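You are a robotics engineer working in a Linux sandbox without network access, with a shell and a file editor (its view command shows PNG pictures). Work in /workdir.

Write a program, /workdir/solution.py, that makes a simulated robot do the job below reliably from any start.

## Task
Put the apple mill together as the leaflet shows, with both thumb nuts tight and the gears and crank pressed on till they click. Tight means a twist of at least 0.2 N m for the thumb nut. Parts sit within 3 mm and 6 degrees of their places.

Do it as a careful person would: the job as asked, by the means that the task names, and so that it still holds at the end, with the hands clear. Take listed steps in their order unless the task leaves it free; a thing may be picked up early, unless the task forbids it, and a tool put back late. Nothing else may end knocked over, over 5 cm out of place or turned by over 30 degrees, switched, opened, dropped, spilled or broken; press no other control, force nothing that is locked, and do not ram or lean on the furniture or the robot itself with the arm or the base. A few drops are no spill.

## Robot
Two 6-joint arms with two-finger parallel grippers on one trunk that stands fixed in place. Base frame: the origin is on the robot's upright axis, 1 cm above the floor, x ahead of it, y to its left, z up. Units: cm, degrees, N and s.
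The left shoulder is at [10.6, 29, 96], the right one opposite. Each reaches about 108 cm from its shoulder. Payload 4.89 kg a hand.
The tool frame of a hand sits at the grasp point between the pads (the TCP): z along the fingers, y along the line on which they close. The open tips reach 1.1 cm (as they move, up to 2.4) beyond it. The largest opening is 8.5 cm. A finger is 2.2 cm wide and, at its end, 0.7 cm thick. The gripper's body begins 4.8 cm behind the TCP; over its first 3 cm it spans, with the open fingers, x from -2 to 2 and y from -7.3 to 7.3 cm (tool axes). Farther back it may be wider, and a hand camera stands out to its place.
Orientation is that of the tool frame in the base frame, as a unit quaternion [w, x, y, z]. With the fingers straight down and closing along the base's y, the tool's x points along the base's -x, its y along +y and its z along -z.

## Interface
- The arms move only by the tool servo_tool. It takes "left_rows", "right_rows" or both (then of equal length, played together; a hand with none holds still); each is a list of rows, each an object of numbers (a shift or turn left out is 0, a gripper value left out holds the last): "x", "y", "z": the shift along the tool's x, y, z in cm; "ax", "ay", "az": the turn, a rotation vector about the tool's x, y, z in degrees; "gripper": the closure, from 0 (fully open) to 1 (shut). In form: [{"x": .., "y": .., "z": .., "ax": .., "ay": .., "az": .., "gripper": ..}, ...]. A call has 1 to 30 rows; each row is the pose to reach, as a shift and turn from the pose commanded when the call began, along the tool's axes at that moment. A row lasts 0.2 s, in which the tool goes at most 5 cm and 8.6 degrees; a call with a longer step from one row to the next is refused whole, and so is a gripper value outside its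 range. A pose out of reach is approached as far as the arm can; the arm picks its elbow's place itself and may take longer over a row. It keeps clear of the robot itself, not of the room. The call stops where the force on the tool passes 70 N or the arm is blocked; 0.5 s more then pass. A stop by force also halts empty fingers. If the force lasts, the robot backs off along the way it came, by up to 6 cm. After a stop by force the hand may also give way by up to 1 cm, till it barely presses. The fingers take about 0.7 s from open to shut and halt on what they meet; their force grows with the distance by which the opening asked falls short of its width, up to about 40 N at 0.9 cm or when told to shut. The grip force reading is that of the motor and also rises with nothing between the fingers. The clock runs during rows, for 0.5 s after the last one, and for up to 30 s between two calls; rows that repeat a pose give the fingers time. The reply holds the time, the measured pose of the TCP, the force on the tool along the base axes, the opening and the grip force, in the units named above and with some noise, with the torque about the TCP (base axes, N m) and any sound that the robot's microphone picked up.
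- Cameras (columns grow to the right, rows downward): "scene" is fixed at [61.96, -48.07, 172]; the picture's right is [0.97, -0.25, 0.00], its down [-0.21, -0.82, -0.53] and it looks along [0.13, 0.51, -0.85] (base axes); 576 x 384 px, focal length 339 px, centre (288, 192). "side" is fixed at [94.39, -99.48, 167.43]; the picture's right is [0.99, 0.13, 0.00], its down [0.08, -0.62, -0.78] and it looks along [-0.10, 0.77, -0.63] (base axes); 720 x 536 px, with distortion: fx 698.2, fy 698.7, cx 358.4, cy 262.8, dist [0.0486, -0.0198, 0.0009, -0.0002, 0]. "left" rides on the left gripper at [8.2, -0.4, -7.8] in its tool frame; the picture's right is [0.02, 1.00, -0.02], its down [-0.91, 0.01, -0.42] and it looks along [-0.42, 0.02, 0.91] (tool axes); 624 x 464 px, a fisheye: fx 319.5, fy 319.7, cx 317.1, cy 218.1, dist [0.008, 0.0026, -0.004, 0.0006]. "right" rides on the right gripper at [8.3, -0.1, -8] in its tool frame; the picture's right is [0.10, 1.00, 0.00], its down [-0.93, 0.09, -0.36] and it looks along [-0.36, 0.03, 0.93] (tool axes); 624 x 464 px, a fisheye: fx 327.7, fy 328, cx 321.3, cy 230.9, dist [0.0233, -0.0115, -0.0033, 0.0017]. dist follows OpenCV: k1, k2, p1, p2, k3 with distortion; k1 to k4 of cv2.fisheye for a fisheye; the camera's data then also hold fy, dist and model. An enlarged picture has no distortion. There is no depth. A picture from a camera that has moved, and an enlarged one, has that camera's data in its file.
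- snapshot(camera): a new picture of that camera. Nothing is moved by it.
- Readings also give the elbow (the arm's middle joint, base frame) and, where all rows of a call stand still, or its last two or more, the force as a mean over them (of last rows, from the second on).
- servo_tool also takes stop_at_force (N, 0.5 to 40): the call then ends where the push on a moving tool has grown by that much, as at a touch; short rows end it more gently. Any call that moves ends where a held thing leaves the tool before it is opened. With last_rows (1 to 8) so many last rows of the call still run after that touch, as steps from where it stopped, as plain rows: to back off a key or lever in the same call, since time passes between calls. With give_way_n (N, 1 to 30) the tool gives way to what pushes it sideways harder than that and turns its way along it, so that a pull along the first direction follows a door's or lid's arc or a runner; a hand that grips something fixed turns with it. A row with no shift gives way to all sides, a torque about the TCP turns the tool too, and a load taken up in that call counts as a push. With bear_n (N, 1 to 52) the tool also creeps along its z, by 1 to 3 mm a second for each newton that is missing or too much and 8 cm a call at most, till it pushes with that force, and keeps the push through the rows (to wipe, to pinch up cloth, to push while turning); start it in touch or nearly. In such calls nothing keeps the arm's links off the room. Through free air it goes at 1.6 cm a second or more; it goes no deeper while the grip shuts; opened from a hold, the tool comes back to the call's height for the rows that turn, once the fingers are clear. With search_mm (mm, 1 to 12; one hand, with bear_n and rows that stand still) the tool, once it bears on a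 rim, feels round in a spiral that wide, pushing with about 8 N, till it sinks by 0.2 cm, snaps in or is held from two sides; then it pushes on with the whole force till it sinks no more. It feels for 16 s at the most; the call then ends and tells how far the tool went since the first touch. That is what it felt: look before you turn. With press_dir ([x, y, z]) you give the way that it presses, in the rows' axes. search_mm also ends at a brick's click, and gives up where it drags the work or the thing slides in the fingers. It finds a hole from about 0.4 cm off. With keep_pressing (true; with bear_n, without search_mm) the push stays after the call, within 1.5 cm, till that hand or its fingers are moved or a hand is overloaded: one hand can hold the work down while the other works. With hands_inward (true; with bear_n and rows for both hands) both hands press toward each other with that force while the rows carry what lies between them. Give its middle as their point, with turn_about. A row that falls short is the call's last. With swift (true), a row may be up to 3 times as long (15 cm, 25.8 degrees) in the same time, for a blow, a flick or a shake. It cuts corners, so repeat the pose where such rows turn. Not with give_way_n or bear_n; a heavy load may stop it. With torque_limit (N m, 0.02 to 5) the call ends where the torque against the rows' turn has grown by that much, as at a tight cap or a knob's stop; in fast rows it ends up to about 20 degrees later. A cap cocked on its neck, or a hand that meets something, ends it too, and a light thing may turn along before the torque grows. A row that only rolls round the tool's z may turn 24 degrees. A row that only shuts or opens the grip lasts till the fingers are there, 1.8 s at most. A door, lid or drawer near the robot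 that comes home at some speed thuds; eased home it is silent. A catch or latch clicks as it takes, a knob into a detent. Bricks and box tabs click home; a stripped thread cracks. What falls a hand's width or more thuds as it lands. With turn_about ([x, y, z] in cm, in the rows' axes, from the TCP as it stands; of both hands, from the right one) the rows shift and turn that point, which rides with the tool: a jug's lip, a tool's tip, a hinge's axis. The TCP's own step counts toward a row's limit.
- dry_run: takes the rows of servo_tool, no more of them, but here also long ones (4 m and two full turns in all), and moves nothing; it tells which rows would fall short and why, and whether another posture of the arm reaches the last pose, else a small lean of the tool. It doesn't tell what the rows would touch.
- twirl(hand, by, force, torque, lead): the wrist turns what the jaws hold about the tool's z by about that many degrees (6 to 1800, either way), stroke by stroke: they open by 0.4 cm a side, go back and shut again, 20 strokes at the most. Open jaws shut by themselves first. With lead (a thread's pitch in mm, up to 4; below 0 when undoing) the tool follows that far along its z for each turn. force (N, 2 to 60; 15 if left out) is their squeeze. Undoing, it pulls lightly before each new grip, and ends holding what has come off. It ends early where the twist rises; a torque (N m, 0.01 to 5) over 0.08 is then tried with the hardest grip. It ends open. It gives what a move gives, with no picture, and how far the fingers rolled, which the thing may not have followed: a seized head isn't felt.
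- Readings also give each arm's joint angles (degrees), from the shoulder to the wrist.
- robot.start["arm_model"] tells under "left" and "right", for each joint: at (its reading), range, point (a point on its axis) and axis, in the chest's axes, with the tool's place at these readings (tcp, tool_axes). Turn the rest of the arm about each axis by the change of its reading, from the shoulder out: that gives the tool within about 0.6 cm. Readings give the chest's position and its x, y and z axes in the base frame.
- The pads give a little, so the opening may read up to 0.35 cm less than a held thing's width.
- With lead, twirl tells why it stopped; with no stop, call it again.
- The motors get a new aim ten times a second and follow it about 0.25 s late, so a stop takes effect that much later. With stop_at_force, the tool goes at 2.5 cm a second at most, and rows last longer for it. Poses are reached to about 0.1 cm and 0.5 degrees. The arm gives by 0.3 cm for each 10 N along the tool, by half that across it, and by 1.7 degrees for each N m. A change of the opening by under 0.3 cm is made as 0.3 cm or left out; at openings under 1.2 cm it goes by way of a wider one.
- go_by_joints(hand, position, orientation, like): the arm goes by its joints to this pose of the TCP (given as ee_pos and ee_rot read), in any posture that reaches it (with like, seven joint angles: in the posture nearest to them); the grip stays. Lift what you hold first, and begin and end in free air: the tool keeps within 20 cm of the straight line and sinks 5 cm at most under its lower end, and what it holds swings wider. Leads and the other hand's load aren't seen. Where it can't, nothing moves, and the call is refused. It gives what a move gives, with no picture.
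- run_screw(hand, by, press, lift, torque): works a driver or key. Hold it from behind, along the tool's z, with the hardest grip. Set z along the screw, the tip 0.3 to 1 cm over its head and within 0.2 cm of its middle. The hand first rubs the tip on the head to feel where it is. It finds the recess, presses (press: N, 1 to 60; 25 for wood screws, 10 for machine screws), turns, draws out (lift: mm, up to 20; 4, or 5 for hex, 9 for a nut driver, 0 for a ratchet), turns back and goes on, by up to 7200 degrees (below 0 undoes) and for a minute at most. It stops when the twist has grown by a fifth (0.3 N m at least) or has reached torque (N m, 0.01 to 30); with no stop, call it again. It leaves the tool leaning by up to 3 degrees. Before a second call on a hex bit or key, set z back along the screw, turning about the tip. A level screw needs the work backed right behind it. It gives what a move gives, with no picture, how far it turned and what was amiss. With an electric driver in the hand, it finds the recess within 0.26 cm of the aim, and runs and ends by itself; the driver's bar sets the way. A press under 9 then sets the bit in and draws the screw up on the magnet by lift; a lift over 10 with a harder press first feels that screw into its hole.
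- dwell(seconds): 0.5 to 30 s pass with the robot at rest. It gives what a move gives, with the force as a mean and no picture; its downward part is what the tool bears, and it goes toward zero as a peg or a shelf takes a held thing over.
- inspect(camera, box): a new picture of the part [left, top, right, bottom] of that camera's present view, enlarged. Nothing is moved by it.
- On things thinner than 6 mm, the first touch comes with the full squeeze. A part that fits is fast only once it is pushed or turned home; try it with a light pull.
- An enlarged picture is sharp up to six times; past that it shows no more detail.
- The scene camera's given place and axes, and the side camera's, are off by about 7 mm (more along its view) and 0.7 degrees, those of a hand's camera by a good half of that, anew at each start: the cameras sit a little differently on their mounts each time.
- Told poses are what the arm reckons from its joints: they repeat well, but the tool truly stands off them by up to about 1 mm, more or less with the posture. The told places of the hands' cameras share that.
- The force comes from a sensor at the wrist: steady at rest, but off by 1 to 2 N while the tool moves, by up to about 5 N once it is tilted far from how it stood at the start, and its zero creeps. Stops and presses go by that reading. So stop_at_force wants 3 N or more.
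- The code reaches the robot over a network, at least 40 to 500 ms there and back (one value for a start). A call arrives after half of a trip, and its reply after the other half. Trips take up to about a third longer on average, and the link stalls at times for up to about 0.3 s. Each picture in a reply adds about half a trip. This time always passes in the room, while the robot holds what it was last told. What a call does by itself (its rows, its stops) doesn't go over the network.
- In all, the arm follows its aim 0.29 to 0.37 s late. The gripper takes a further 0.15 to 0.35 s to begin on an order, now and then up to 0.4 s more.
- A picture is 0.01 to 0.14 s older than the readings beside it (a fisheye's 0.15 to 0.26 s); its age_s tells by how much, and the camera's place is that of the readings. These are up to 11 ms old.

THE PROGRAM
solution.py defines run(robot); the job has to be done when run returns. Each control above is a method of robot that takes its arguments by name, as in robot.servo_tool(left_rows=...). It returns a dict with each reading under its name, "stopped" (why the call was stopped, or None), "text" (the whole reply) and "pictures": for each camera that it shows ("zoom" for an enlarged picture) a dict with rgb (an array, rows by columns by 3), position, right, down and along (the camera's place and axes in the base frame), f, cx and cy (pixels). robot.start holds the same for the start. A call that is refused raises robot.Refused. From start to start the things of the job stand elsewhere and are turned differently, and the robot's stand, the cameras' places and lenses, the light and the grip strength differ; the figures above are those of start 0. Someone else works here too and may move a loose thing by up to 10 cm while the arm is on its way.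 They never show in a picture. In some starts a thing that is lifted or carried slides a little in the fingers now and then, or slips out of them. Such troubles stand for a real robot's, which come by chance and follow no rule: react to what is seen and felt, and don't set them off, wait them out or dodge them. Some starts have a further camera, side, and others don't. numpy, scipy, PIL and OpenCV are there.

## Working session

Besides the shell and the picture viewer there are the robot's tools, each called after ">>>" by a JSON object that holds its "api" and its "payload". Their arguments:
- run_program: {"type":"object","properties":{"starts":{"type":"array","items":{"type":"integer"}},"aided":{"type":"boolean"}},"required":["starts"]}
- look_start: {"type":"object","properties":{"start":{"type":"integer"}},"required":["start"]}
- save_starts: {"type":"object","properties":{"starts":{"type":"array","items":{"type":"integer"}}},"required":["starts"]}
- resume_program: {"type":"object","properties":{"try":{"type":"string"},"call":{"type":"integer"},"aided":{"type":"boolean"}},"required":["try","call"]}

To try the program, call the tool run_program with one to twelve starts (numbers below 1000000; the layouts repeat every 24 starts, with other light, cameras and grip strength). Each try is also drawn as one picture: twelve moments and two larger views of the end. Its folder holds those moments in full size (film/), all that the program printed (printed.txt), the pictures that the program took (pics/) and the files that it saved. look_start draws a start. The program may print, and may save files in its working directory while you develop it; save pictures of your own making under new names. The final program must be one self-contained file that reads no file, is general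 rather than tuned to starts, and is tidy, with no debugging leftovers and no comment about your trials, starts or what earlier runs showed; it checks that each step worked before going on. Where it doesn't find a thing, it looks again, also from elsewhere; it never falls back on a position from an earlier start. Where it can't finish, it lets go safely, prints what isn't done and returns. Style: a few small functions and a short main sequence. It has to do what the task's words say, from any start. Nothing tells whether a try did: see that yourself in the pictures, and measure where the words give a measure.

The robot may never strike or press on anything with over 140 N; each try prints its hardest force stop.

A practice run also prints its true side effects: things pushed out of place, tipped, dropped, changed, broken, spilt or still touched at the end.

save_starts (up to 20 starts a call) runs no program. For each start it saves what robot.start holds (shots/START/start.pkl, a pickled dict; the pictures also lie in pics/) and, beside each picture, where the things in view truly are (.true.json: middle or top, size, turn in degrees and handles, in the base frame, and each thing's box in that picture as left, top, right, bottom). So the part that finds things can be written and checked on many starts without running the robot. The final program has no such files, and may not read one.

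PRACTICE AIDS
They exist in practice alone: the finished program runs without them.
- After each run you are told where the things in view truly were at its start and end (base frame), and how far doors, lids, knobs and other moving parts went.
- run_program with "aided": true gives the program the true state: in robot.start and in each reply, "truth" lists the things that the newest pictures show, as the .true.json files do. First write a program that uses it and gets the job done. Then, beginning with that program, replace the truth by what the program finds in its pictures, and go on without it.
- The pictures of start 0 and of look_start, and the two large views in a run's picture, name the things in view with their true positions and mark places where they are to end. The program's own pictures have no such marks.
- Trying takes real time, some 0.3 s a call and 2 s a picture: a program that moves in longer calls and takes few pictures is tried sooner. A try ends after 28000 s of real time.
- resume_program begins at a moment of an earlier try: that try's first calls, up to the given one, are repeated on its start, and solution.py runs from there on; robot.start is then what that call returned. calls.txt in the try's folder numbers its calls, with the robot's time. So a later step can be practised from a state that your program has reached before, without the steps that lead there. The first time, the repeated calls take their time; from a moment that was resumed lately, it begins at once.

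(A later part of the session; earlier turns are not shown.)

```bash
cd /workdir && cat src/b_parts.py src/c_vision.py
```

```text
# ---------------------------------------------------------------- the parts and how to hold them

WIDEST, PAD = 8.53, 2.2


def tip_reach(opening):
    """How far the finger tips stand out beyond the TCP."""
    return 1.1 + 5.7 * (math.sqrt(1 - ((opening / 2 - 0.52) / 5.7) ** 2) - 0.756)


# The tool's pose in the part's frame, the width between the pads, and how much less good this grip is.
Grip = namedtuple("Grip", "pose width cost")


def pinches(site, width, tilts, cost=0.0):
    """Grips whose pads reach down to the site and close along its y, leaning about that line."""
    grips = []
    for tilt in tilts:
        corner = -np.sign(tilt) * PAD / 2
        T = site @ DOWN @ shift(corner * max(-1, 1 - abs(tilt) / 45)) @ turn("y", tilt)
        T = T @ shift(-corner, 0, -tip_reach(width))
        grips += [Grip(T @ turn("z", flip), width, cost) for flip in (0, 180)]
    return grips


def turns(axis, count):
    return [turn(axis, 360 * k / count) for k in range(count)]


class Kind:
    """A sort of part: `alike` are the turns that leave it as it is, `stances` the ways it rests on the table."""

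    def __init__(self, name, shape, alike=turns("z", 2), stances=(np.eye(4),), grips=(), count=1):
        self.name, self.shape, self.stances, self.grips, self.count = name, shape, stances, grips, count
        self.alike = np.array(alike)


TILTS, STEEP_TILTS = range(-50, 51, 10), range(-60, 61, 10)
ACROSS = turn("z", 90)
WALL, WALL_TOP, AXLE, AXLE_HEIGHT = 7.1, 12.15, 2.9, 11.47


def frame():
    """Its label faces -y; the rollers lie along y."""
    wall = span(0.9, WALL)
    half = [box(span(2.25), wall, (1.8, WALL_TOP)), box((5.87, 11), span(4.85), (1.45, 1.8))]
    half += placed(shift(0, WALL), lathe((WALL_TOP, 0.4), (14.15, 0.4), (14.3, 0.3)))
    for s in SIDES:
        for x0, x1, top in ((2.25, 3.55, 10.87), (3.55, 6.07, WALL_TOP), (6.07, 7.13, 8.05), (7.13, 8.2, WALL_TOP)):
            half.append(box((s * x0, s * x1), wall, (1.8, top)))
        half.append(box((s * 6.07, s * 7.13), (6.65, 8), (8.05, WALL_TOP)))
        half += placed(shift(s * 4.8, WALL), lathe((WALL_TOP, 0.28), (12.55, 0.28), (12.98, 0.15)))
    base = [box(span(11), y, z) for y, z in (((-12, 9.5), (0, 1.45)), ((-12, -4.85), (1.45, 1.8)),
                                             ((4.85, 9.5), (1.45, 1.8)))]
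    label = apply(shift(y=-8.02) @ turn("x", 90), box(span(3.53), (3.5, 5.37), (0, 0)).low)
    marks = [line(a, b, 0.4) for a, b in zip(label, np.roll(label, 1, 0))]
    grips = [g for s in SIDES for g in pinches(shift(0, s * WALL, 9.3), 1.8, range(-45, 46, 15))]
    return Kind("frame", Shape(twice(half) + base, marks), [np.eye(4)], grips=grips)


def dish():
    def outline(inset):
        corners = [np.array([5.05 * sx, 4.05 * sy, 0]) + circle(0.7 - inset, 8)[(2 * k + n) % 8]
                   for k, (sx, sy) in enumerate(((1, 1), (-1, 1), (-1, -1), (1, -1))) for n in range(3)]
        return np.array(corners)

    outer, inner = outline(0), outline(0.28)
    walls = [prism(np.array([outer[k - 1], outer[k], inner[k], inner[k - 1]])[:, :2], (0.3, 4.45)) for k in range(12)]
    grips = [g for y in (-1.5, 0, 1.5) for g in pinches(shift(5.61, y, 2.2) @ ACROSS, 0.28, TILTS, abs(y) / 3)]
    grips += pinches(shift(0, 4.61, 2.2), 0.28, TILTS)
    return Kind("pulp dish", Shape(walls + [prism(outer[:, :2], (0, 0.3))]), grips=grips)


def roller(name, *tip, count=1):
    """It lies along y, with its long end toward -y."""
    profile = [(-9.65, 0.6), (-6.1, 0.6), (-6.1, 0.73), (-5.86, 1.0), (-4.17, 1.0), (-4.17, 2.68)]
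    profile += [(-z, radius) for z, radius in profile[:0:-1]] + list(tip)
    grips = [g for tilt in range(-45, 46, 15) for g in pinches(shift(z=-1.1 - abs(tilt) / 45) @ ACROSS, 5.3, [tilt])]
    return Kind(name, Shape(placed(turn("x", 90), lathe(*profile))), turns("y", 48), (shift(z=4.0), shift(z=2.68)), grips, count)


def board():
    thick = span(0.5)
    solids = [box(thick, span(6.59), (0, 4.05)), box(thick, span(6), (4.05, 7.82)), box(span(0.9), span(4), (0, 0.6))]
    return Kind("scraper board", Shape(solids + twice([box(thick, (3.1, 6), (7.82, 8.65))])),
                grips=[g for tilt in TILTS for g in pinches(shift(z=5.8 - abs(tilt) / 80) @ ACROSS, 1.0, [tilt])], count=2)


def bar():
    holes = [ring((x, 0, z), 0.33 if x else 0.44, 0.2) for x in (-4.8, 0, 4.8) for z in (0, 1.2)]
    over = shift(z=1.2) @ turn("x", 180)
    return Kind("bearing bar", Shape([box(span(7.8), span(0.85), (0, 1.2))], holes),
                [T @ side for T in turns("z", 2) for side in (np.eye(4), over)],
                grips=pinches(shift(z=0.22), 1.7, TILTS), count=2)


def nut():
    shape = Shape(lathe((0, 0.76), (0.8, 0.76), (0.8, 1.42), (2, 1.42)), [ring(z * UP, 0.42, 0.15) for z in (0, 2)], 0.2)
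    grips = [g for tilt in TILTS for g in pinches(shift(z=0.6 - abs(tilt) / 130), 2.8, [tilt])]
    return Kind("thumb nut", shape, turns("z", 24), grips=grips, count=2)


def gear(name, teeth, root, pitch, tip, bore):
    """Its hub points along z."""
    flank = [(root - 0.1, 0.33), (pitch, 0.27), (tip, 0.09)]
    tooth = prism([(x, -y) for x, y in flank] + flank[::-1], (0, 1.4))
    solids = lathe((0, root), (1.4, root), (1.4, 1.2), (2.8, 1.2)) + [placed(T, [tooth])[0] for T in turns("z", teeth)]
    return Kind(name, Shape(solids, [ring(z * UP, bore, 0.15) for z in (0, 2.8)], 0.3), turns("z", teeth),
                grips=pinches(shift(z=1.55), 2.4, STEEP_TILTS))


def crank():
    """Its hub stands on z, and its arm points along -y."""
    handle = placed(shift(y=-6.15), lathe((0.65, 0.69), (1.95, 1.1), (5.17, 1.1), (5.67, 0.79)))
    shape = Shape(lathe((0, 1.3), (2.2, 1.3)) + [box(span(0.78), (-6.87, -1.1), (0.01, 0.65))] + handle,
                  [ring(z * UP, 0.61, 0.15) for z in (0, 2.2)], 0.3)
    stances = [shift(z=1.3) @ turn("x", 1.9) @ turn("y", 90 * s) for s in SIDES] + [np.eye(4)]
    grips = pinches(shift(z=0.8), 2.6, STEEP_TILTS) + pinches(shift(z=0.3) @ ACROSS, 2.6, STEEP_TILTS)
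    return Kind("crank", shape, [np.eye(4)], stances, grips)


def hopper():
    def corner(z):
        share = max(0, z - 2.3) / 6.2
        return 6 + 3 * share, 5 + 1.8 * share

    def side(z):
        x, y = corner(z)
        return np.array([(-x, y, z), (x, y, z), (x - 0.63, y - 0.62, z), (0.63 - x, y - 0.62, z)])

    def end(z, start=-99, stop=99):
        x, y = corner(z)
        return np.array([(x, max(start, -y), z), (x, min(stop, y), z),
                         (x - 0.63, min(stop, y - 0.62), z), (x - 0.63, max(start, 0.62 - y), z)])

    half = [Solid(side(0), side(2.3)), Solid(side(2.3), side(8.5)), Solid(end(0), end(2.3)), Solid(end(2.3), end(7.7)),
            Solid(end(7.7, stop=-1.25), end(8.5, stop=-1.25)), Solid(end(7.7, 1.25), end(8.5, 1.25)),
            box((6, 6.85), span(3), (1.2, 1.92))]
    grips = pinches(shift(0, 5.7, 5.8) @ turn("x", -16.2), 0.6, TILTS)
    grips += pinches(shift(7.1, 0, 5.2) @ ACROSS @ turn("x", 25.8), 0.57, TILTS, 0.5)
    return Kind("hopper", Shape(twice(half)), grips=grips)


def guard():
    wide = span(1.2)
    solids = [box(span(10.2), wide, (0.5, 2.2)), box(span(7.7), wide, (0, 0.5))] + twice([box((8.73, 10.2), wide, (0, 0.5))])
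    return Kind("finger guard", Shape(solids), grips=pinches(shift(z=0.3), 2.4, TILTS))


def rest():
    spans = ((-7, -5.2, 4.08), (-5.2, -3.8, 3.4), (-3.8, 3.8, 4.08), (3.8, 5.2, 3.4), (5.2, 7, 4.08))
    wall = [box((x0, x1), (6.5, 7.7), (0.45, top)) for x0, x1, top in spans]
    return Kind("roller rest", Shape([box(span(7), span(8), (0, 0.45))] + twice(wall)))


def crate():
    walls = [box(span(12.9), (8.2, 8.9), (0, 6.4)), box((12.2, 12.9), span(8.2), (0, 6.4))]
    return Kind("apple crate", Shape(twice(walls), step=0.8))


FRAME, DISH, BOARD, BAR, NUT, CRANK, HOPPER, GUARD = frame(), dish(), board(), bar(), nut(), crank(), hopper(), guard()
ROLLER = roller("roller", (9.65, 0.6), count=2)
LONG_ROLLER = roller("long roller", (12.8, 0.6), (13.1, 0.43))
SHORT_ROLLER = roller("short roller", (8.15, 0.6), (8.15, 0.45), (10.5, 0.45), (10.8, 0.3))
SMALL_GEAR, LARGE_GEAR = gear("small gear", 12, 2.0, 2.49, 2.83, 0.47), gear("large gear", 16, 2.81, 3.33, 3.67, 0.63)
REST, CRATE = rest(), crate()
LEAFLET = Kind("leaflet", Shape([Solid(box((0, 19.3), span(21), (0, 0)).low, box((15.3, 16), span(21), (26.5, 26.5)).low)]))
# ---------------------------------------------------------------- fitting shapes to pictures

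def camera_pose(picture):
    axes = np.array([picture["right"], picture["down"], picture["along"]], float).T
    return pose(Rotation.from_matrix(axes).as_matrix(), picture["position"])


class View:
    """A picture, its lens, and the camera's pose; `blinds` are the shapes that ride in front of it."""

    def __init__(self, picture, correction=np.eye(4), blinds=(), hand=None):
        self.told, self.hand, self.blinds = camera_pose(picture), hand, blinds
        self.pose = self.told @ correction
        self.rgb = np.asarray(picture["rgb"])
        self.size = np.array(self.rgb.shape[1::-1])
        self.f = np.array([picture["f"], picture.get("fy", picture["f"])])
        self.centre = np.array([picture["cx"], picture["cy"]]) - 0.5
        self.model, self.dist = picture.get("model"), picture.get("dist")

    @cached_property
    def image(self):
        """Smoothed, on a scale on which an edge is about as strong in shade as in light."""
        return np.log(cv2.GaussianBlur(np.float32(self.rgb), (0, 0), 0.7) + 40)

    def project(self, points, field=1.6):
        """Pixels of points in the base frame; those outside the lens's field land far off."""
        p = (np.asarray(points, float) - self.pose[:3, 3]) @ self.pose[:3, :3]
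        xy = p[:, :2] / np.maximum(p[:, 2:], 1e-3)
        r = norm(xy, axis=1, keepdims=True) + 1e-9
        if self.model == "fisheye":
            t = np.arctan(r)
            xy = xy / r * t * np.polyval([*self.dist[::-1], 1], t * t)
        return np.where(r < field, xy * self.f + self.centre, -1e4)

    def rays(self, pixels):
        """Directions of pixels of the fisheye, in the camera's axes."""
        xy = cv2.fisheye.undistortPoints(((pixels - self.centre) / self.f)[None], np.eye(3), np.float64(self.dist))[0]
        return unit(np.c_[xy, np.ones(len(xy))])

    def holds(self, pixels, rim=4):
        return ((pixels > rim) & (pixels < self.size - 1 - rim)).all(1)

    @cached_property
    def mask(self):
        """Where the gripper doesn't block the view."""
        mask = np.ones(self.size[::-1], np.uint8)
        for shape, T in self.blinds:
            for solid in shape.solids:
                pixels = self.project(apply(self.pose @ T, np.vstack(solid[:2])), 1e4)
                cv2.fillConvexPoly(mask, cv2.convexHull(np.int32(pixels)), 0)
        return mask

    def clear(self, points):
        """Which far points lie in the picture and beside the gripper."""
        pixels = self.project(points)
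        columns, rows = np.clip(pixels, 0, self.size - 1).astype(int).T
        return self.holds(pixels) & (self.mask[rows, columns] > 0)

    def sees(self, points, things):
        """Which points lie in the picture with none of the (shape, pose) things in front."""
        seen = self.holds(self.project(points))
        eye = self.pose[:3, 3]
        for shape, T in [*things, *((shape, self.pose @ T) for shape, T in self.blinds)]:
            rays, middle = unit(points - eye), apply(T, shape.middle) - eye
            near = seen & (norm(np.cross(rays, middle), axis=1) < shape.radius)
            if near.any():
                seen[near] = ~shape.hides(apply(inv(T), points[near]), apply(inv(T), eye))
        return seen

    def edges(self, shape, T, others=()):
        """The shape's visible edge samples, in its own frame."""
        edges = shape.edges(apply(inv(T), self.pose[:3, 3]))
        points = apply(T, edges[:, :3])
        across = norm(np.cross(unit(points - self.pose[:3, 3]), edges[:, 3:] @ T[:3, :3].T), axis=1)
        return edges[self.sees(points, [(shape, T), *others]) & (across > 0.3)]


class Scan:
    """The picture's edge strength along a short line across each of a shape's edge samples."""

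    def __init__(self, view, edges, T, sigma=None, reach=6):
        points = edges[:, :3]
        self.pixels = view.project(apply(T, points))
        along = unit(view.project(apply(T, points + 0.01 * edges[:, 3:])) - self.pixels)
        self.normals = np.c_[-along[:, 1], along[:, 0]]
        moved = [view.project(apply(T @ motion(v), points)) - self.pixels for v in np.eye(6) * 0.01]
        self.slopes = np.clip(np.einsum("kni,ni->nk", moved, self.normals) / 0.01, -500, 500)
        if sigma is not None:
            reach = int(np.clip(2.5 * np.percentile(norm(self.slopes * sigma, axis=1), 90), reach, 90))
        self.reach = reach
        lines = self.pixels[:, None] + np.arange(-reach - 1, reach + 2)[:, None] * self.normals[:, None]
        strips = [cv2.remap(view.image, np.float32(lines + k * along[:, None]), None, cv2.INTER_LINEAR,
                            borderMode=cv2.BORDER_REPLICATE) for k in (-2, -1, 0, 1, 2)]
        mean, ends = sum(strips) / 5, (strips[4] + strips[3] - strips[1] - strips[0])[:, 1:-1] / 6
        self.strength = np.maximum(norm(mean[:, 2:] - mean[:, :-2], axis=2) / 2 - norm(ends, axis=2), 0)
        self.peaks = (self.strength >= ndimage.maximum_filter1d(self.strength, 5, axis=1)) \
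            * self.strength ** 2 / (self.strength ** 2 + 0.04 ** 2)
        self.peaks[:, [0, -1]] = 0

    def nearest(self, width):
        """Offset (pixels) and quality (0 to 1) of the best edge near each sample."""
        offsets = np.arange(-self.reach, self.reach + 1)
        best = np.clip((self.peaks * np.exp(-0.5 * (offsets / width) ** 2)).argmax(1), 1, 2 * self.reach - 1)
        rows = np.arange(len(best))
        a, b, c = (self.strength[rows, best + k] for k in (-1, 0, 1))
        return offsets[best] + np.clip((c - a) / (2 * (2 * b - a - c) + 1e-6), -0.5, 0.5), self.peaks[rows, best]

    def support(self):
        offsets, quality = self.nearest(1.5)
        return quality * np.exp(-0.5 * (offsets / 1.2) ** 2)

    def votes(self, moves, blur):
        """How well each of many small moves of the shape lays its edges on the picture's."""
        width = max(1.0, float(np.median(norm(self.slopes * blur, axis=1))))
        spread = ndimage.grey_dilation(self.peaks, size=(1, 2 * round(width / 2) + 1))
        spread = np.pad(ndimage.gaussian_filter1d(spread, width * 0.7, axis=1), ((0, 0), (1, 1)))
        rows = np.arange(0, len(spread), len(spread) // 250 + 1)
        columns = np.clip((moves @ self.slopes[rows].T + self.reach + 1.5).astype(int), 0, 2 * self.reach + 2)
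        return spread[rows, columns].mean(1) * len(spread)


# A fitted pose, the share of its edges that the pictures bear out, their number, and the weight of the fit.
Fit = namedtuple("Fit", "pose score count weight")


def search(scans, sigma, offset):
    """The move, within sigma of the expected pose, that the scans vote for most."""
    random = np.random.default_rng(0)
    total = sum(len(scan.pixels) for scan in scans)
    moves = random.normal(size=(1500, 6)) * sigma
    moves[0] = 0
    for share in (0.3, 0.15, 0.07):
        votes = sum(scan.votes(moves, sigma * share) for scan in scans) / total
        best = moves[np.argsort(0.004 * (((moves + offset) / sigma) ** 2).sum(1) - votes)[:30]]
        moves = np.vstack([best, np.repeat(best, 25, 0) + random.normal(size=(750, 6)) * sigma * share * 0.7])
    return best[0]


def fit(shape, expected, views, sigma, others=(), coarse=True):
    """Lays the shape's edges on those of the pictures; sigma tells how far off it may be, in its own axes."""
    sigma, T, weight = np.array(sigma, float), expected, np.zeros((6, 6))

    def visible():
        return [(view, edges) for view in views for edges in [view.edges(shape, T, others)] if len(edges) > 5]

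    for share in (1.0, 0.3) if coarse else ():
        scans = [Scan(view, edges, T, sigma * share) for view, edges in visible()]
        if scans:
            T = T @ motion(search(scans, sigma * share, numbers(inv(expected) @ T) * share))
    seen = visible()
    if not seen:
        return Fit(expected, 0.0, 0, weight)
    for width in (3.0, 2.0, 1.5, 1.2, 1.0, 1.0):
        weight, pull = np.zeros((6, 6)), -numbers(inv(expected) @ T) / sigma ** 2
        for view, edges in seen:
            scan = Scan(view, edges, T)
            offsets, quality = scan.nearest(width)
            weighted = scan.slopes.T * quality / (1 + (offsets / width) ** 2) ** 2 * 0.3
            weight, pull = weight + weighted @ scan.slopes, pull + weighted @ offsets
        T = T @ motion(np.linalg.solve(weight + np.diag(sigma ** -2), pull))
    support = np.concatenate([Scan(view, edges, T).support() for view, edges in seen])
    return Fit(T, float(support.mean()), len(support), weight)
```

```bash
cd /workdir && cat src/d_arm.py src/e_calibrate.py
```

```text
# ---------------------------------------------------------------- the arms

HANDS = ("left", "right")
MIRROR = np.diag([1.0, -1, 1, 1])
SHOULDER = np.array([6.0, -42.0, 96.0])
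UPPER_ARM, FOREARM, WRIST_ASIDE, WRIST_AHEAD, HAND_LENGTH = 42.5, 39.2, 13.35, 10.0, 24.2
JOINT_RANGE = np.array([(-120, 120), (-90, 110), (3, 162), (-65, 270), (10, 170), (-175, 175)])


def mirrored(side, T):
    """The left arm is the mirror image of the right one."""
    return T if side == "right" else MIRROR @ T @ MIRROR


def links(q):
    upper = shift(*SHOULDER) @ turn("z", q[0]) @ turn("y", q[1])
    lower = upper @ shift(z=UPPER_ARM) @ turn("y", q[2])
    wrist = lower @ shift(0, WRIST_ASIDE, FOREARM) @ turn("y", -q[3])
    return upper, lower, wrist, wrist @ shift(WRIST_AHEAD) @ turn("x", 90 - q[4])


def tool_pose(side, q):
    return mirrored(side, links(q)[3] @ turn("z", -q[5]) @ shift(z=-HAND_LENGTH) @ DOWN)


def posture(side, T):
    """Joint angles for a tool pose, or for an array of them; NaN where the arm can't take it."""
    T = mirrored(side, T)
    x, y, z = np.moveaxis(T[..., :3, 3] - HAND_LENGTH * T[..., :3, 2] - SHOULDER, -1, 0)
    with np.errstate(invalid="ignore"):
        pan = np.arctan2(y, x) - np.arcsin(WRIST_ASIDE / np.hypot(x, y))
        c, s = np.cos(pan)[..., None], np.sin(pan)[..., None]
        ahead, aside = c * T[..., 0, :3] + s * T[..., 1, :3], c * T[..., 1, :3] - s * T[..., 0, :3]
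        pitch = np.arctan2(-ahead[..., 2], -T[..., 2, 2])
        a = np.sqrt(x * x + y * y - WRIST_ASIDE ** 2) - WRIST_AHEAD * np.cos(pitch)
        b = z + WRIST_AHEAD * np.sin(pitch)
        elbow = np.arccos((a * a + b * b - UPPER_ARM ** 2 - FOREARM ** 2) / (2 * UPPER_ARM * FOREARM))
        lift = np.arctan2(a, b) - np.arctan2(FOREARM * np.sin(elbow), UPPER_ARM + FOREARM * np.cos(elbow))
        q = np.degrees(np.stack([pan, lift, elbow, lift + elbow - pitch, np.arccos(aside[..., 2]),
                                 np.arctan2(aside[..., 0], aside[..., 1])], -1))
    return np.where(((q > JOINT_RANGE[:, 0]) & (q < JOINT_RANGE[:, 1])).all(-1, keepdims=True), q, np.nan)


def strain(side, T):
    """How awkward a tool pose is for the arm: 0 at ease, infinite near a limit."""
    _, _, elbow, _, bend, roll = np.moveaxis(posture(side, T), -1, 0)
    excess = np.maximum([(34 - elbow) / 19, (abs(bend - 90) - 40) / 27, (abs(roll) - 135) / 32], 0)
    return np.where((excess < 1).all(0), 3 * (excess ** 2).sum(0), np.inf)


# For each link, the balls (x, y, z, radius) that cover it.
LINK_BALLS = [np.array(balls, float) for balls in (
    [(0, 13.8, z, 7) for z in range(0, 44, 7)] + [(0, 6, UPPER_ARM, 7)],
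    [(0, 0, z, 6.5 if z < 6 else 5.3) for z in range(0, 41, 5)] + [(0, 5, FOREARM, 5.3)],
    [(x, 0, 0, 5.2) for x in (-2, 2, 6)],
    [(0, 0, z, 5) for z in (2, -2, -6)] + [(0, 0, -10, 4.5)])]


def arm_balls(side, q):
    middles = np.vstack([apply(T, balls[:, :3]) for T, balls in zip(links(q), LINK_BALLS)])
    return middles * (1, 1 if side == "right" else -1, 1), np.vstack(LINK_BALLS)[:, 3]


@lru_cache(None)
def jaws(opening):
    """The gripper up to its flange, in the tool frame."""
    half, tip = opening / 2, tip_reach(opening)
    levels = [(tip, PAD / 2, half, half + 0.75), (tip - 3.8, PAD / 2, half, half + 1.35),
              (tip - 4.8, 1.95, half - 0.4, half + 2.8), (-6.2 - 0.2 * opening, 1.95, 0, 6.2 + 0.17 * opening),
              (-10.3, 1.95, 0, 5.0 + 0.3 * opening)]
    outlines = [box(span(x), (inner, outer), (z, z)).low for z, x, inner, outer in levels]
    finger = [Solid(a, b) for a, b in zip(outlines, outlines[1:])]
    return Shape(twice(finger) + [box(span(1.95), span(4.2), (-7, -4.8)), box(span(3.2), span(3.8), (-10.3, -7.5))])


def housing(camera):
    """The flange, the camera and their fittings, in the tool frame."""
    x, y, z = camera[:3, 3]
    strut = Solid(box((2, 4), span(1.3), (-13, -13)).low, box(span(1.4, x + 0.6), span(1.3, y), (z - 2.4, z - 2.4)).low)
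    return Shape(lathe((-15, 4.1), (-10.3, 3.9)) + [strut, box((-5.6, -3), span(1.8), (-12.2, -8.2))]
                 + placed(camera, [box(span(1.5), span(1.5), (-3.2, 0.1))]))


def straight(A, B, step=4.5, angle=8.0):
    """The poses along the straight way from A to B."""
    distance, degrees = apart(A, B)
    count = max(1, math.ceil(max(distance / step, degrees / angle)))
    return [between(A, B, k / count) for k in range(1, count + 1)]


def sweep(side, a, b):
    """The tool's poses while the joints go evenly from one posture to another."""
    count = 1
    while True:
        poses = [tool_pose(side, a + (b - a) * k / count) for k in range(count + 1)]
        excess = (np.array([apart(A, B) for A, B in zip(poses, poses[1:])]) / (4.4, 7.6)).max()
        if excess <= 1:
            return poses[1:]
        count = max(count + 1, int(count * excess))


class Arm:
    """One arm: its readings, its moves and its camera. `load` is the thing in its fingers."""

    def __init__(self, robot, side):
        self.robot, self.side = robot, side
        self.mounts, self.correction, self.load = [], np.eye(4), None
        self.read(robot.start)
        self.aim = self.pose
        self.look()
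        self.housing = housing(self.mount)

    def read(self, reply):
        w, x, y, z = reply[self.side + "_ee_rot"]
        self.pose = pose(Rotation.from_quat([x, y, z, w]).as_matrix(), reply[self.side + "_ee_pos"])
        self.joints = np.delete(reply[self.side + "_joint angles"], 2)
        self.opening = reply[self.side + "_gripper_width"]
        self.force = np.array(reply[self.side + "_contact_force"])
        self.text, self.stopped = reply["text"], reply["stopped"]

    def call(self, tool, aim=None, **arguments):
        """Runs one of the robot's tools; rows count from its aim, which the readings show only roughly."""
        self.read(getattr(self.robot, tool)(**arguments))
        near = aim is not None and not self.stopped and np.less(apart(aim, self.pose), (0.16, 0.7)).all()
        self.aim = between(aim, self.pose, 0.2) if near else self.pose
        trace(self, tool, aim, arguments)  #dbg

    def follow(self, poses, opening=None, **options):
        """Leads the tool through the poses; False if it was stopped on the way."""
        rows = [T for A, B in zip([self.aim, *poses], poses) for T in straight(A, B, 4.8, 8.4)]
        grip = {} if opening is None else {"gripper": float(np.clip(1 - opening / WIDEST, 0, 1))}
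        while rows:
            count = len(list(itertools.takewhile(lambda T: apart(self.aim, T)[1] < 170, rows[:30])))
            steps = [dict(zip(("x", "y", "z", "ax", "ay", "az"), numbers(inv(self.aim) @ T).tolist()), **grip)
                     for T in rows[:count]]
            self.call("servo_tool", rows[count - 1], **{self.side + "_rows": steps}, **options)
            if self.stopped:
                return False
            rows = [T for B in rows[count:count + 1] for T in straight(self.aim, B, 4.8, 8.4)] + rows[count + 1:]
        return True

    def slide(self, T, step=2.5, opening=None, **options):
        return self.follow(straight(self.aim, T, step, 2 * step + 1) + [T], opening, **options)

    def open(self, opening):
        self.follow([self.aim], opening)

    def look(self):
        reply = self.robot.snapshot(camera=self.side)
        picture = reply["pictures"][self.side]
        self.mounts.append(numbers(inv(self.pose) @ camera_pose(picture)))
        self.mount = motion(trim_mean(self.mounts, 0.25))
        self.pose = camera_pose(picture) @ inv(self.mount)
        blind = jaws(round(self.opening, 1)), inv(self.mount @ self.correction)
        keep(self, picture, reply)  #dbg
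        return View(picture, self.correction, [blind], self.side)
# ---------------------------------------------------------------- calibrating the hand cameras

def features(view):
    grey = cv2.createCLAHE(3.0, (4, 4)).apply(cv2.cvtColor(view.rgb, cv2.COLOR_RGB2GRAY))
    spots, codes = cv2.SIFT_create(1500, contrastThreshold=0.02).detectAndCompute(grey, None)
    return view.rays(np.array([spot.pt for spot in spots]) - 0.25), np.sqrt(codes / codes.sum(1, keepdims=True))


def crossing(A, B, a, b):
    """For rays a and b of cameras A and B: by how many degrees they miss, where they meet, and how squarely."""
    a, b = np.einsum("...ij,...j->...i", A[..., :3, :3], a), np.einsum("...ij,...j->...i", B[..., :3, :3], b)
    base, normal = B[..., :3, 3] - A[..., :3, 3], np.cross(a, b)
    sine = norm(normal, axis=1) + 1e-9
    along_a, along_b = ((np.cross(base, ray) * normal).sum(1) / sine ** 2 for ray in (b, a))
    miss = np.degrees((normal * base).sum(1) / sine / np.hypot(along_a, along_b))
    return miss, A[..., :3, 3] + along_a[:, None] * a, sine * (np.minimum(along_a, along_b) > 18)


def shared_rays(views):
    """The features that two views share: the numbers of both views, and the rays in each."""
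    found, matches = [features(view) for view in views], []
    for i, j in itertools.combinations(range(len(views)), 2):
        likeness = found[i][1] @ found[j][1].T
        second, best = 1 - np.partition(likeness, -2, axis=1)[:, -2:].T
        a, b = found[i][0], found[j][0][likeness.argmax(1)]
        miss, _, sine = crossing(views[i].told, views[j].told, a, b)
        good = (best < 0.62 * second) & (abs(miss) < 1.8) & (sine > 0.08)
        matches.append((np.full(good.sum(), i), np.full(good.sum(), j), a[good], b[good]))
    return [np.concatenate(column) for column in zip(*matches)]


def calibrate(views):
    """Adjusts the views' poses till they agree; returns each camera's correction and the points seen."""
    i, j, a, b = shared_rays(views)
    hands = np.array([view.hand for view in views])
    prior = np.kron(inv(0.4 ** 2 * (hands[:, None] == hands) + 0.035 ** 2 * np.eye(len(views))), np.eye(6))
    errors, rows = np.zeros((len(views), 6)), np.arange(len(i))
    for width in (1.0, 0.7, 0.5, 0.35, 0.25, 0.18, 0.12, 0.1, 0.1, 0.1):
        poses = np.array([view.told @ motion(error) for view, error in zip(views, errors)])
        miss, points, sine = crossing(poses[i], poses[j], a, b)
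        slopes = np.zeros((len(i), len(views), 6))
        for k, step in enumerate(map(motion, np.eye(6) * 0.01)):
            slopes[rows, i, k] = (crossing(poses[i] @ step, poses[j], a, b)[0] - miss) / 0.01
            slopes[rows, j, k] = (crossing(poses[i], poses[j] @ step, a, b)[0] - miss) / 0.01
        slopes = slopes.reshape(len(i), -1)
        weighted = slopes.T / (width ** 2 + miss ** 2) / (1 + (miss / width) ** 2)
        errors -= np.linalg.solve(weighted @ slopes + prior, weighted @ miss + prior @ errors.ravel()).reshape(-1, 6)
    for view, error in zip(views, errors):
        view.pose = view.told @ motion(error)
    log('calibration', len(i), (abs(miss) < 0.1).sum(), np.bincount(np.r_[i, j][np.tile(abs(miss) < 0.1, 2)]), [(errors[hands == h].mean(0), errors[hands == h].std(0)) for h in HANDS])  #dbg
    return {hand: motion(errors[hands == hand].mean(0)) for hand in HANDS}, points[(abs(miss) < 0.1) & (sine > 0.25)]


def commonest(values, width):
    """The value round which most of the values gather."""
    middle = values[(abs(values[:, None] - values) < width).sum(1).argmax()]
    return float(np.median(values[abs(values - middle) < 2 * width]))
```

```bash
cd /workdir && cat src/f_find.py src/g_bench.py src/h_plan.py
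```

```text
# ---------------------------------------------------------------- finding things on the table

CELL = 0.25


class TopView:
    """Maps of the edges that the views agree on, at any height over a patch of the table."""

    def __init__(self, views, low, high, table):
        self.views, self.low, self.table, self.levels = views, np.array(low, float), table, {}
        self.size = (np.ceil((high - self.low) / CELL / 4) * 4).astype(int)

    def level(self, height):
        """Edge directions as doubled angles, so that texture with no direction cancels out."""
        if height not in self.levels:
            xs, ys = np.meshgrid(*(self.low[k] + (np.arange(0, self.size[k], 4) + 1.5) * CELL for k in (0, 1)))
            points = np.c_[xs.ravel(), ys.ravel(), np.full(xs.size, self.table + height)]
            total, weights = np.zeros((*self.size[::-1], 2), np.float32), 0.25
            for view in self.views:
                rays = view.pose[:3, 3] - points
                weight = np.clip(unit(rays)[:, 2] * 3 - 1.5, 0.02, 1) * view.clear(points) * np.minimum(1, 45 / norm(rays, axis=1))
                weight = cv2.erode(np.float32(weight.reshape(xs.shape)), None)
                weight, pixels = (cv2.resize(np.float32(a), tuple(self.size))
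                                  for a in (weight, view.project(points).reshape(*xs.shape, 2)))
                total += weight[..., None] * directions(cv2.remap(view.image, pixels, None, cv2.INTER_LINEAR))
                weights += weight
            total /= weights[..., None]
            self.levels[height] = cv2.split(cv2.GaussianBlur(total, (0, 0), 0.7) - 0.7 * cv2.blur(total, (13, 13)))
        return self.levels[height]

    def match(self, kind, stance):
        """The poses, best first, at which the outline of a part in that stance lies on the most edges."""
        edges = outline(kind, stance)
        reach = norm(edges[:, :2], axis=1).max()
        border = math.ceil(reach / CELL) + 1
        heights = np.round(edges[:, 2] * 2) / 2
        maps = {height: [np.pad(m, border) for m in self.level(height)] for height in set(heights)}
        period = 360 / sum((stance @ T @ inv(stance))[2, 2] > 0.999 for T in kind.alike)
        best, yaws = np.zeros(self.size[::-1], np.float32), np.zeros(self.size[::-1], np.float32)
        for yaw in np.linspace(0, period, math.ceil(math.radians(period) * reach / 0.6), endpoint=False):
            cells = np.round(apply(turn("z", yaw), edges[:, :3])[:, :2] / CELL).astype(int) + border
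            angles = 2 * (np.arctan2(edges[:, 4], edges[:, 3]) + math.radians(yaw))
            score = np.zeros_like(best)
            for (x, y), angle, height in zip(cells, angles, heights):
                for share, part in zip((-math.cos(angle), -math.sin(angle)), maps[height]):
                    cv2.scaleAdd(part[y:y + len(best), x:x + best.shape[1]], share / len(edges), score, score)
            yaws[score > best] = yaw
            best = np.maximum(best, score)
        ys, xs = np.nonzero((best == ndimage.maximum_filter(best, 11)) & (best > max(0.04, 0.55 * best.max())))
        return [(best[y, x], shift(*(self.low + CELL * np.array([x, y])), self.table) @ turn("z", yaws[y, x]) @ stance)
                for y, x in sorted(zip(ys, xs), key=lambda cell: -best[cell])]


def directions(image):
    gx, gy = cv2.Sobel(image, -1, 1, 0, scale=1 / 8), cv2.Sobel(image, -1, 0, 1, scale=1 / 8)
    xx, xy, yy = (cv2.transform(a, np.ones((1, 3), np.float32)) for a in (gx * gx, gx * gy, gy * gy))
    return cv2.merge([xx - yy, 2 * xy]) / (xx + yy + 0.06 ** 2)[..., None]


def outline(kind, stance):
    """Some level edges of a part in that stance, as they show from above."""
    eye = apply(inv(stance), 1000 * UP)
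    edges = kind.shape.edges(eye)
    edges = edges[~kind.shape.hides(edges[:, :3] + 0.1 * unit(eye), eye)]
    edges = np.c_[apply(stance, edges[:, :3]), edges[:, 3:] @ stance[:3, :3].T]
    edges = edges[abs(edges[:, 5]) < 0.3]
    covered = (norm(edges[:, None, :2] - edges[:, :2], axis=2) < 0.25) & (edges[:, None, 2] < edges[:, 2] - 0.3)
    edges = edges[~covered.any(1)]
    return edges[np.random.default_rng(0).permutation(len(edges))[:80]]


def lying(T, place, yaw):
    """Uncertainty of a thing that lies on the table, in its own axes."""
    up = abs(T[2, :3])
    return np.r_[place * (1 - up) + 0.06 * up, 0.15 * (1 - up) + yaw * up]


def best_views(views, shape, T, count=3):
    points = apply(T, shape.corners[::len(shape.corners) // 20 + 1])

    def worth(view):
        ray = view.pose[:3, 3] - points.mean(0)
        return view.clear(points).mean() ** 2 * ray[2] / (ray @ ray)

    return sorted(views, key=worth, reverse=True)[:count]


def merit(found):
    return (found.score - 0.25) * found.count ** 0.25


def candidates(top, kind, others=(), most=4):
    """Fits of the kind at the places where the top view suggests it."""
    guesses = sorted((guess for stance in kind.stances for guess in top.match(kind, stance)), key=lambda g: -g[0])
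    guesses = [T for _, T in guesses if all(gap(kind.shape, T, *other) > -0.45 for other in others)][:most]
    if kind in (FRAME, LONG_ROLLER, SHORT_ROLLER):
        guesses += [T @ turn("z", 180) for T in guesses[:most // 2]]
    fits = [fit(kind.shape, T, best_views(top.views, kind.shape, T), lying(T, 0.3, 30 / kind.shape.radius), others)
            for T in guesses]
    return sorted(fits, key=merit, reverse=True)


def tell_rollers(views, poses, others):
    """Which of two rollers is the long one and which the short one, and which way each points."""
    others = [*others, *((ROLLER.shape, T @ shift(z=-0.3)) for T in poses)]

    def evidence(kind, T):
        total = 0.0
        for view in best_views(views, kind.shape, T, 6):
            edges = view.edges(kind.shape, T, others)
            ends = edges[abs(edges[:, 1]) > 8.3]
            total += (Scan(view, ends, T).support() - 0.3).sum() if len(ends) else 0
        return total

    ways = [[sorted(((evidence(kind, T @ turn("z", a)), a) for a in (0, 180)), reverse=True)[0] for T in poses]
            for kind in (LONG_ROLLER, SHORT_ROLLER)]
    log('rollers', [[[round(evidence(kind, T @ turn("z", a)), 1) for a in (0, 180)] for T in poses] for kind in (LONG_ROLLER, SHORT_ROLLER)])  #dbg
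    long = int(ways[0][1][0] + ways[1][0][0] > ways[0][0][0] + ways[1][1][0])
    return poses[long] @ turn("z", ways[0][long][1]), poses[1 - long] @ turn("z", ways[1][1 - long][1])


def find_leaflet(views, points, table):
    """The leaflet is the leaning plane that most of the raised points lie on."""
    points = points[(points[:, 2] > table + 1) & (points[:, 2] < table + 28) & (norm(points[:, :2], axis=1) < 160)]
    options = []
    for yaw in range(-60, 61):
        ahead, aside, up = apply(turn("z", -yaw), points).T
        foot = ahead - (up - table) / math.tan(math.radians(60))
        middle = commonest(foot, 0.25)
        on = abs(foot - middle) < 0.35
        options.append((on.sum(), turn("z", yaw) @ shift(middle, np.percentile(aside[on], (1, 99)).mean(), table)))
    count, T = max(options, key=lambda option: option[0])
    return fit(LEAFLET.shape, T, best_views(views, LEAFLET.shape, T, 5), (0.2, 2, 0.03, 0.1, 0.3, 0.7)).pose if count > 40 else None
# ---------------------------------------------------------------- the bench: what is where, and how to get there

class Trouble(Exception):
    """A step didn't go as planned."""


class Thing:
    """`seat` is its pose on the frame once it is fitted, `grip` its pose in the tool while it is held."""

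    def __init__(self, kind, pose):
        self.kind, self.shape, self.pose, self.seat, self.grip = kind, kind.shape, pose, None, None


# Tool poses of the right arm, mirrored for the left: x, y, and turns about z, x and y.
SURVEY = [shift(x, y, 109) @ turn("z", a) @ turn("x", b) @ turn("y", c) @ DOWN for x, y, a, b, c in (
    (80, -30, -100, -15, 25), (78, -72, -90, 0, 15), (66, -60, 10, 25, -10), (70, -44, 130, 10, -10),
    (80, -46, 90, 10, 30), (74, -6, 90, -15, 25), (68, -20, -10, -20, -10))]
PARKED = shift(45, -58, 112) @ DOWN
WORKSPACE = np.array([(42, -94), (132, 94)])
SEEN = 0.42


def raised(side, T, level):
    """The pose lifted to a level, and drawn toward the shoulder as far as that needs."""
    inward = unit((mirrored(side, shift(*SHOULDER))[:3, 3] - T[:3, 3]) * (1, 1, 0))
    poses = [shift(*(inward * pull + UP * max(0, level - T[2, 3]))) @ T for pull in range(0, 30, 2)]
    return next((U for U in poses if posture(side, U)[2] > 14), None)


class Bench:
    def __init__(self, robot):
        self.arms = [Arm(robot, side) for side in HANDS]
        self.things, self.table, self.frame, self.area = [], None, None, None

    def all(self, kind):
        return [thing for thing in self.things if thing.kind is kind]

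    def besides(self, *things):
        return [(thing.shape, thing.pose) for thing in self.things if thing not in things]

    def other(self, arm):
        return self.arms[arm is self.arms[0]]

    def put(self, thing, T):
        """Notes a thing's new pose; the fitted parts go along with the frame."""
        thing.pose = T
        for part in self.things:
            if part.seat is not None:
                part.pose = self.frame.pose @ part.seat

    def room(self, arm, T, opening, part=None, grip=None, enough=1.0, alone=False):
        """The least gap round the arm with its tool at T, about to take a part or holding it by the grip."""
        q, fingers = posture(arm.side, T), jaws(round(opening, 1))
        if np.isnan(q).any() or apply(T, fingers.corners)[:, 2].min() < self.table + 0.1:
            return -1.0
        balls, radii = arm_balls(arm.side, q)
        wrist = slice(-9, None)
        shapes = [(fingers, T), (arm.housing, T)] + ([] if grip is None else [(part.shape, T @ grip)])
        gaps = [enough, (balls[:, 2] - radii).min() - self.table - 1, (balls[wrist, 0] - radii[wrist]).min() - 16]
        gaps += [apply(P, shape.corners)[:, 2].min() - self.table for shape, P in shapes[1:]]
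        for shape, P in self.besides(part, *(thing for thing in self.things if part is self.frame and thing.seat is not None)):
            gaps += [gap(*moving, shape, P, enough) for moving in shapes]
            gaps.append(shape.closest(apply(inv(P), balls[wrist]), enough + 5.5) - 5.5)
            if min(gaps) < 0:
                return -1.0
        if not alone:
            other = self.other(arm)
            their, sizes = arm_balls(other.side, other.joints)
            gaps.append((norm(balls[:, None] - their, axis=2) - radii[:, None] - sizes).min() - 2)
            for shape, P in shapes:
                gaps.append(shape.closest(apply(inv(P), their), enough + 8) - 8)
                gaps += [gap(shape, P, b, other.pose, enough) for b in (jaws(round(other.opening, 1)), other.housing)]
        return min(gaps)

    def route(self, arm, goal, opening):
        """The lowest way to the goal that keeps well clear of everything."""
        load, start = arm.load, arm.aim
        for level in self.table + np.array([0, 10, 14, 18, 22, 26, 30, 35, 40, 46]):
            a, b = raised(arm.side, start, level), raised(arm.side, goal, level)
            if a is None or b is None:
                continue
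            across = sweep(arm.side, posture(arm.side, a), posture(arm.side, b))
            checked = straight(start, a, 2) + across + straight(b, goal, 2)
            needs = [min(2.5, 0.35 * min(norm((T - end)[:3, 3]) for end in (start, goal))) for T in checked]
            if all(need < 0.2 or self.room(arm, T, opening, load, load and load.grip, 2.6) > need
                   for T, need in zip(checked, needs)):
                return straight(start, a) + [a] * (a is not start) + across + straight(b, goal) + [goal] * 2
        raise Trouble(f"no free way for the {arm.side} arm")

    def travel(self, arm, goal, opening=None):
        if not arm.follow(self.route(arm, goal, max(arm.opening, opening or 0)), opening):
            raise Trouble(f"the {arm.side} arm was stopped: {arm.stopped}")
        if arm.load:
            self.put(arm.load, arm.pose @ arm.load.grip)

    def park(self, arm):
        goal = mirrored(arm.side, PARKED)
        if apart(arm.pose, goal)[0] > 2:
            self.travel(arm, goal)

    # ------------------------------------------------------------ looking

    def tour(self, poses):
        """Pictures of the whole table, from high above it."""
        views = []
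        for arm in self.arms[::-1]:
            for T in poses:
                way = sweep(arm.side, arm.joints, posture(arm.side, mirrored(arm.side, T)))
                arm.follow(way + way[-1:] * 2, WIDEST)
                views.append(arm.look())
            arm.follow(sweep(arm.side, arm.joints, posture("right", PARKED)))
        return views

    def survey(self):
        left = self.arms[0]
        left.follow(sweep(left.side, left.joints, posture("right", PARKED)))
        views = self.tour(SURVEY)
        corrections, points = calibrate(views)
        for arm in self.arms:
            arm.correction = corrections[arm.side]
        over = points[((points[:, :2] > WORKSPACE[0]) & (points[:, :2] < WORKSPACE[1])).all(1) & (points[:, 2] > 40)]
        self.table = commonest(over[:, 2], 0.12)
        self.take_stock(views, points)
        self.frame = self.all(FRAME)[0]
        self.area = ConvexHull(np.vstack([apply(thing.pose, thing.shape.corners)[:, :2] for thing in self.things])).equations

    def take_stock(self, views, points):
        top, leaflet = TopView(views, *WORKSPACE, self.table), find_leaflet(views, points, self.table)
        self.things = [] if leaflet is None else [Thing(LEAFLET, leaflet)]
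        for kind in (FRAME, HOPPER, GUARD, DISH, ROLLER, REST, BOARD, CRANK, LARGE_GEAR, SMALL_GEAR, BAR, NUT, CRATE):
            for found in candidates(top, kind, self.besides(), 2 + 2 * kind.count):
                free = all(gap(kind.shape, found.pose, *other) > -0.45 for other in self.besides())
                if found.score > SEEN and free and len(self.all(kind)) < kind.count:
                    self.things.append(Thing(kind, found.pose))
                    log('found', kind.name, round(found.score, 2), found.pose[:3, 3], round(heading(found.pose)))  #dbg
        rollers = self.all(ROLLER)
        poses = tell_rollers(views, [roller.pose for roller in rollers], self.besides(*rollers))
        self.things = [thing for thing in self.things if thing not in rollers]
        self.things += [Thing(LONG_ROLLER, poses[0]), Thing(SHORT_ROLLER, poses[1])]

    def measure(self, thing, views, sigma, expected=None, coarse=True):
        found = fit(thing.shape, thing.pose if expected is None else expected, views, sigma, self.besides(thing), coarse)
        log('    fit', thing.kind.name, round(found.score, 2), found.count, numbers(inv(thing.pose) @ found.pose))  #dbg
        drawn(views, thing, found, self.besides(thing))  #dbg
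        return found
# ---------------------------------------------------------------- choosing arms, grips and stopovers

BACK, PLAY, RELEASE = 9.0, 1.6, 0.8

# One arm takes a part at `start` and brings it to `end`; `direct` is False if that is only a stopover.
Plan = namedtuple("Plan", "cost arm grip start end direct")
NO_PLAN = Plan(np.inf, None, None, None, None, False)


class Holds:
    """The ways for an arm to hold a part at any of some poses, which the part leaves along `way`."""

    def __init__(self, bench, arm, part, poses, way, play):
        self.bench, self.arm, self.part, self.way, self.play, self.judged = bench, arm, part, np.array(way), play, {}
        self.poses = (np.array(poses)[:, None] @ part.kind.alike).reshape(-1, 4, 4)
        self.tools = self.poses @ np.array([grip.pose for grip in part.kind.grips])[:, None]
        lean = np.degrees(np.arccos(np.clip(-self.tools[..., 2, 2], -1, 1)))
        ends = (self.tools, self.tools @ shift(z=-BACK), shift(*way) @ self.tools)
        self.bounds = np.where(lean < 72, (lean / 30) ** 2, np.inf) + np.max([strain(arm.side, T) for T in ends], 0)

    def crowding(self, T, grip, P):
        """How near the hand comes to other things there: 0 if far, infinite if it might touch."""
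        wide, least = grip.width + self.play, 1.0
        if gap(self.arm.housing, T, self.part.shape, P) < 0.5:
            return np.inf
        stations = [(T, wide), (T, grip.width), (T @ shift(z=-2), wide), (T @ shift(z=-5), wide),
                    (shift(*self.way / 3) @ T, grip.width), (shift(*self.way) @ T, grip.width), (T @ shift(z=-BACK), wide)]
        for U, opening in stations:
            least = min(least, self.bench.room(self.arm, U, opening, self.part, alone=True))
            if least < 0.15:
                return np.inf
        rolls = posture(self.arm.side, np.array([U for U, _ in stations]))[:, 5]
        return 4 * (1 - least) ** 2 if np.ptp(rolls) < 90 else np.inf

    def best(self, g):
        """The cost and the part's pose for the best use of one grip."""
        if g not in self.judged:
            best = np.inf, None
            for p in np.argsort(self.bounds[g]):
                if self.bounds[g, p] >= best[0] - 0.2:
                    break
                cost = self.bounds[g, p] + self.crowding(self.tools[g, p], self.part.kind.grips[g], self.poses[p])
                best = min(best, (cost, self.poses[p]), key=lambda option: option[0])
            self.judged[g] = best
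        return self.judged[g]


def best_carry(takes, puts, usable=lambda grip: True):
    """The best grip with which one arm can both take a part and put it down."""
    grips, best = takes.part.kind.grips, NO_PLAN
    extra = np.array([grip.cost if usable(grip) else np.inf for grip in grips])
    bounds = takes.bounds.min(1) + puts.bounds.min(1) + extra
    for g in np.argsort(bounds):
        if bounds[g] >= best.cost - 0.2:
            break
        cost, start = takes.best(g)
        if cost < best.cost:
            more, end = puts.best(g)
            if cost + more + extra[g] < best.cost:
                best = Plan(cost + more + extra[g], takes.arm, grips[g], start, end, True)
    return best


def cheapest(plans):
    return min(plans, key=lambda plan: plan.cost, default=NO_PLAN)


def free_spots(bench, part, middle, keep_out=()):
    """Poses on the table, nearest to `middle` first, where the part has room round it."""
    grid = np.mgrid[48:105:3, -75:76:3].reshape(2, -1).T
    stances = [T for T in part.kind.stances if apply(T, part.shape.corners)[:, 2].min() < 0.2]
    period = 360 / sum(part.kind.alike[:, 2, 2] > 0.999)
    random = np.random.default_rng(0)
    for x, y in grid[np.argsort(norm(grid - middle, axis=1))]:
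        for stance, yaw in itertools.product(stances, np.arange(random.uniform(0, min(60, period)), period, 60)):
            T = shift(x, y, bench.table) @ turn("z", yaw) @ stance
            inside = apply(T, part.shape.corners)[:, :2] @ bench.area[:, :2].T + bench.area[:, 2]
            if inside.max() < 0 and all(gap(part.shape, T, *other, 2.5) > 2 for other in [*bench.besides(part), *keep_out]):
                yield T


def plan_carry(bench, part, goals, way, usable=lambda grip: True):
    """Brings the part to one of the goals, or else to a stopover on the table from which it can be."""
    takes = [Holds(bench, arm, part, [part.pose], 3 * UP, PLAY) for arm in bench.arms]
    puts = [Holds(bench, arm, part, goals, way, RELEASE) for arm in bench.arms]
    best = cheapest(best_carry(take, put, usable) for take, put in zip(takes, puts))
    for count, spot in enumerate(free_spots(bench, part, (68, 0.3 * goals[0][1, 3]))):
        if best.cost < STOPOVER + 2 + count / 6 or count > 150:
            break
        there = [Holds(bench, arm, part, [spot], 3 * UP, PLAY) for arm in bench.arms]
        first = cheapest(map(best_carry, takes, there))
        if first.cost + STOPOVER < best.cost:
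            onward = cheapest(best_carry(take, put, usable) for take, put in zip(there, puts))
            best = cheapest([best, first._replace(cost=first.cost + STOPOVER + onward.cost, direct=False)])
    if best.arm is None:
        raise Trouble(f"no way to move the {part.kind.name}")
    log('plan', part.kind.name, best.arm.side, round(best.cost, 1), 'direct' if best.direct else f'stopover {best.end[:3, 3]}', 'grip', numbers(best.grip.pose @ DOWN), 'tool z', (best.start @ best.grip.pose)[:3, 2], (best.end @ best.grip.pose)[:3, 2])  #dbg
    return best


STOPOVER = 7.0
```

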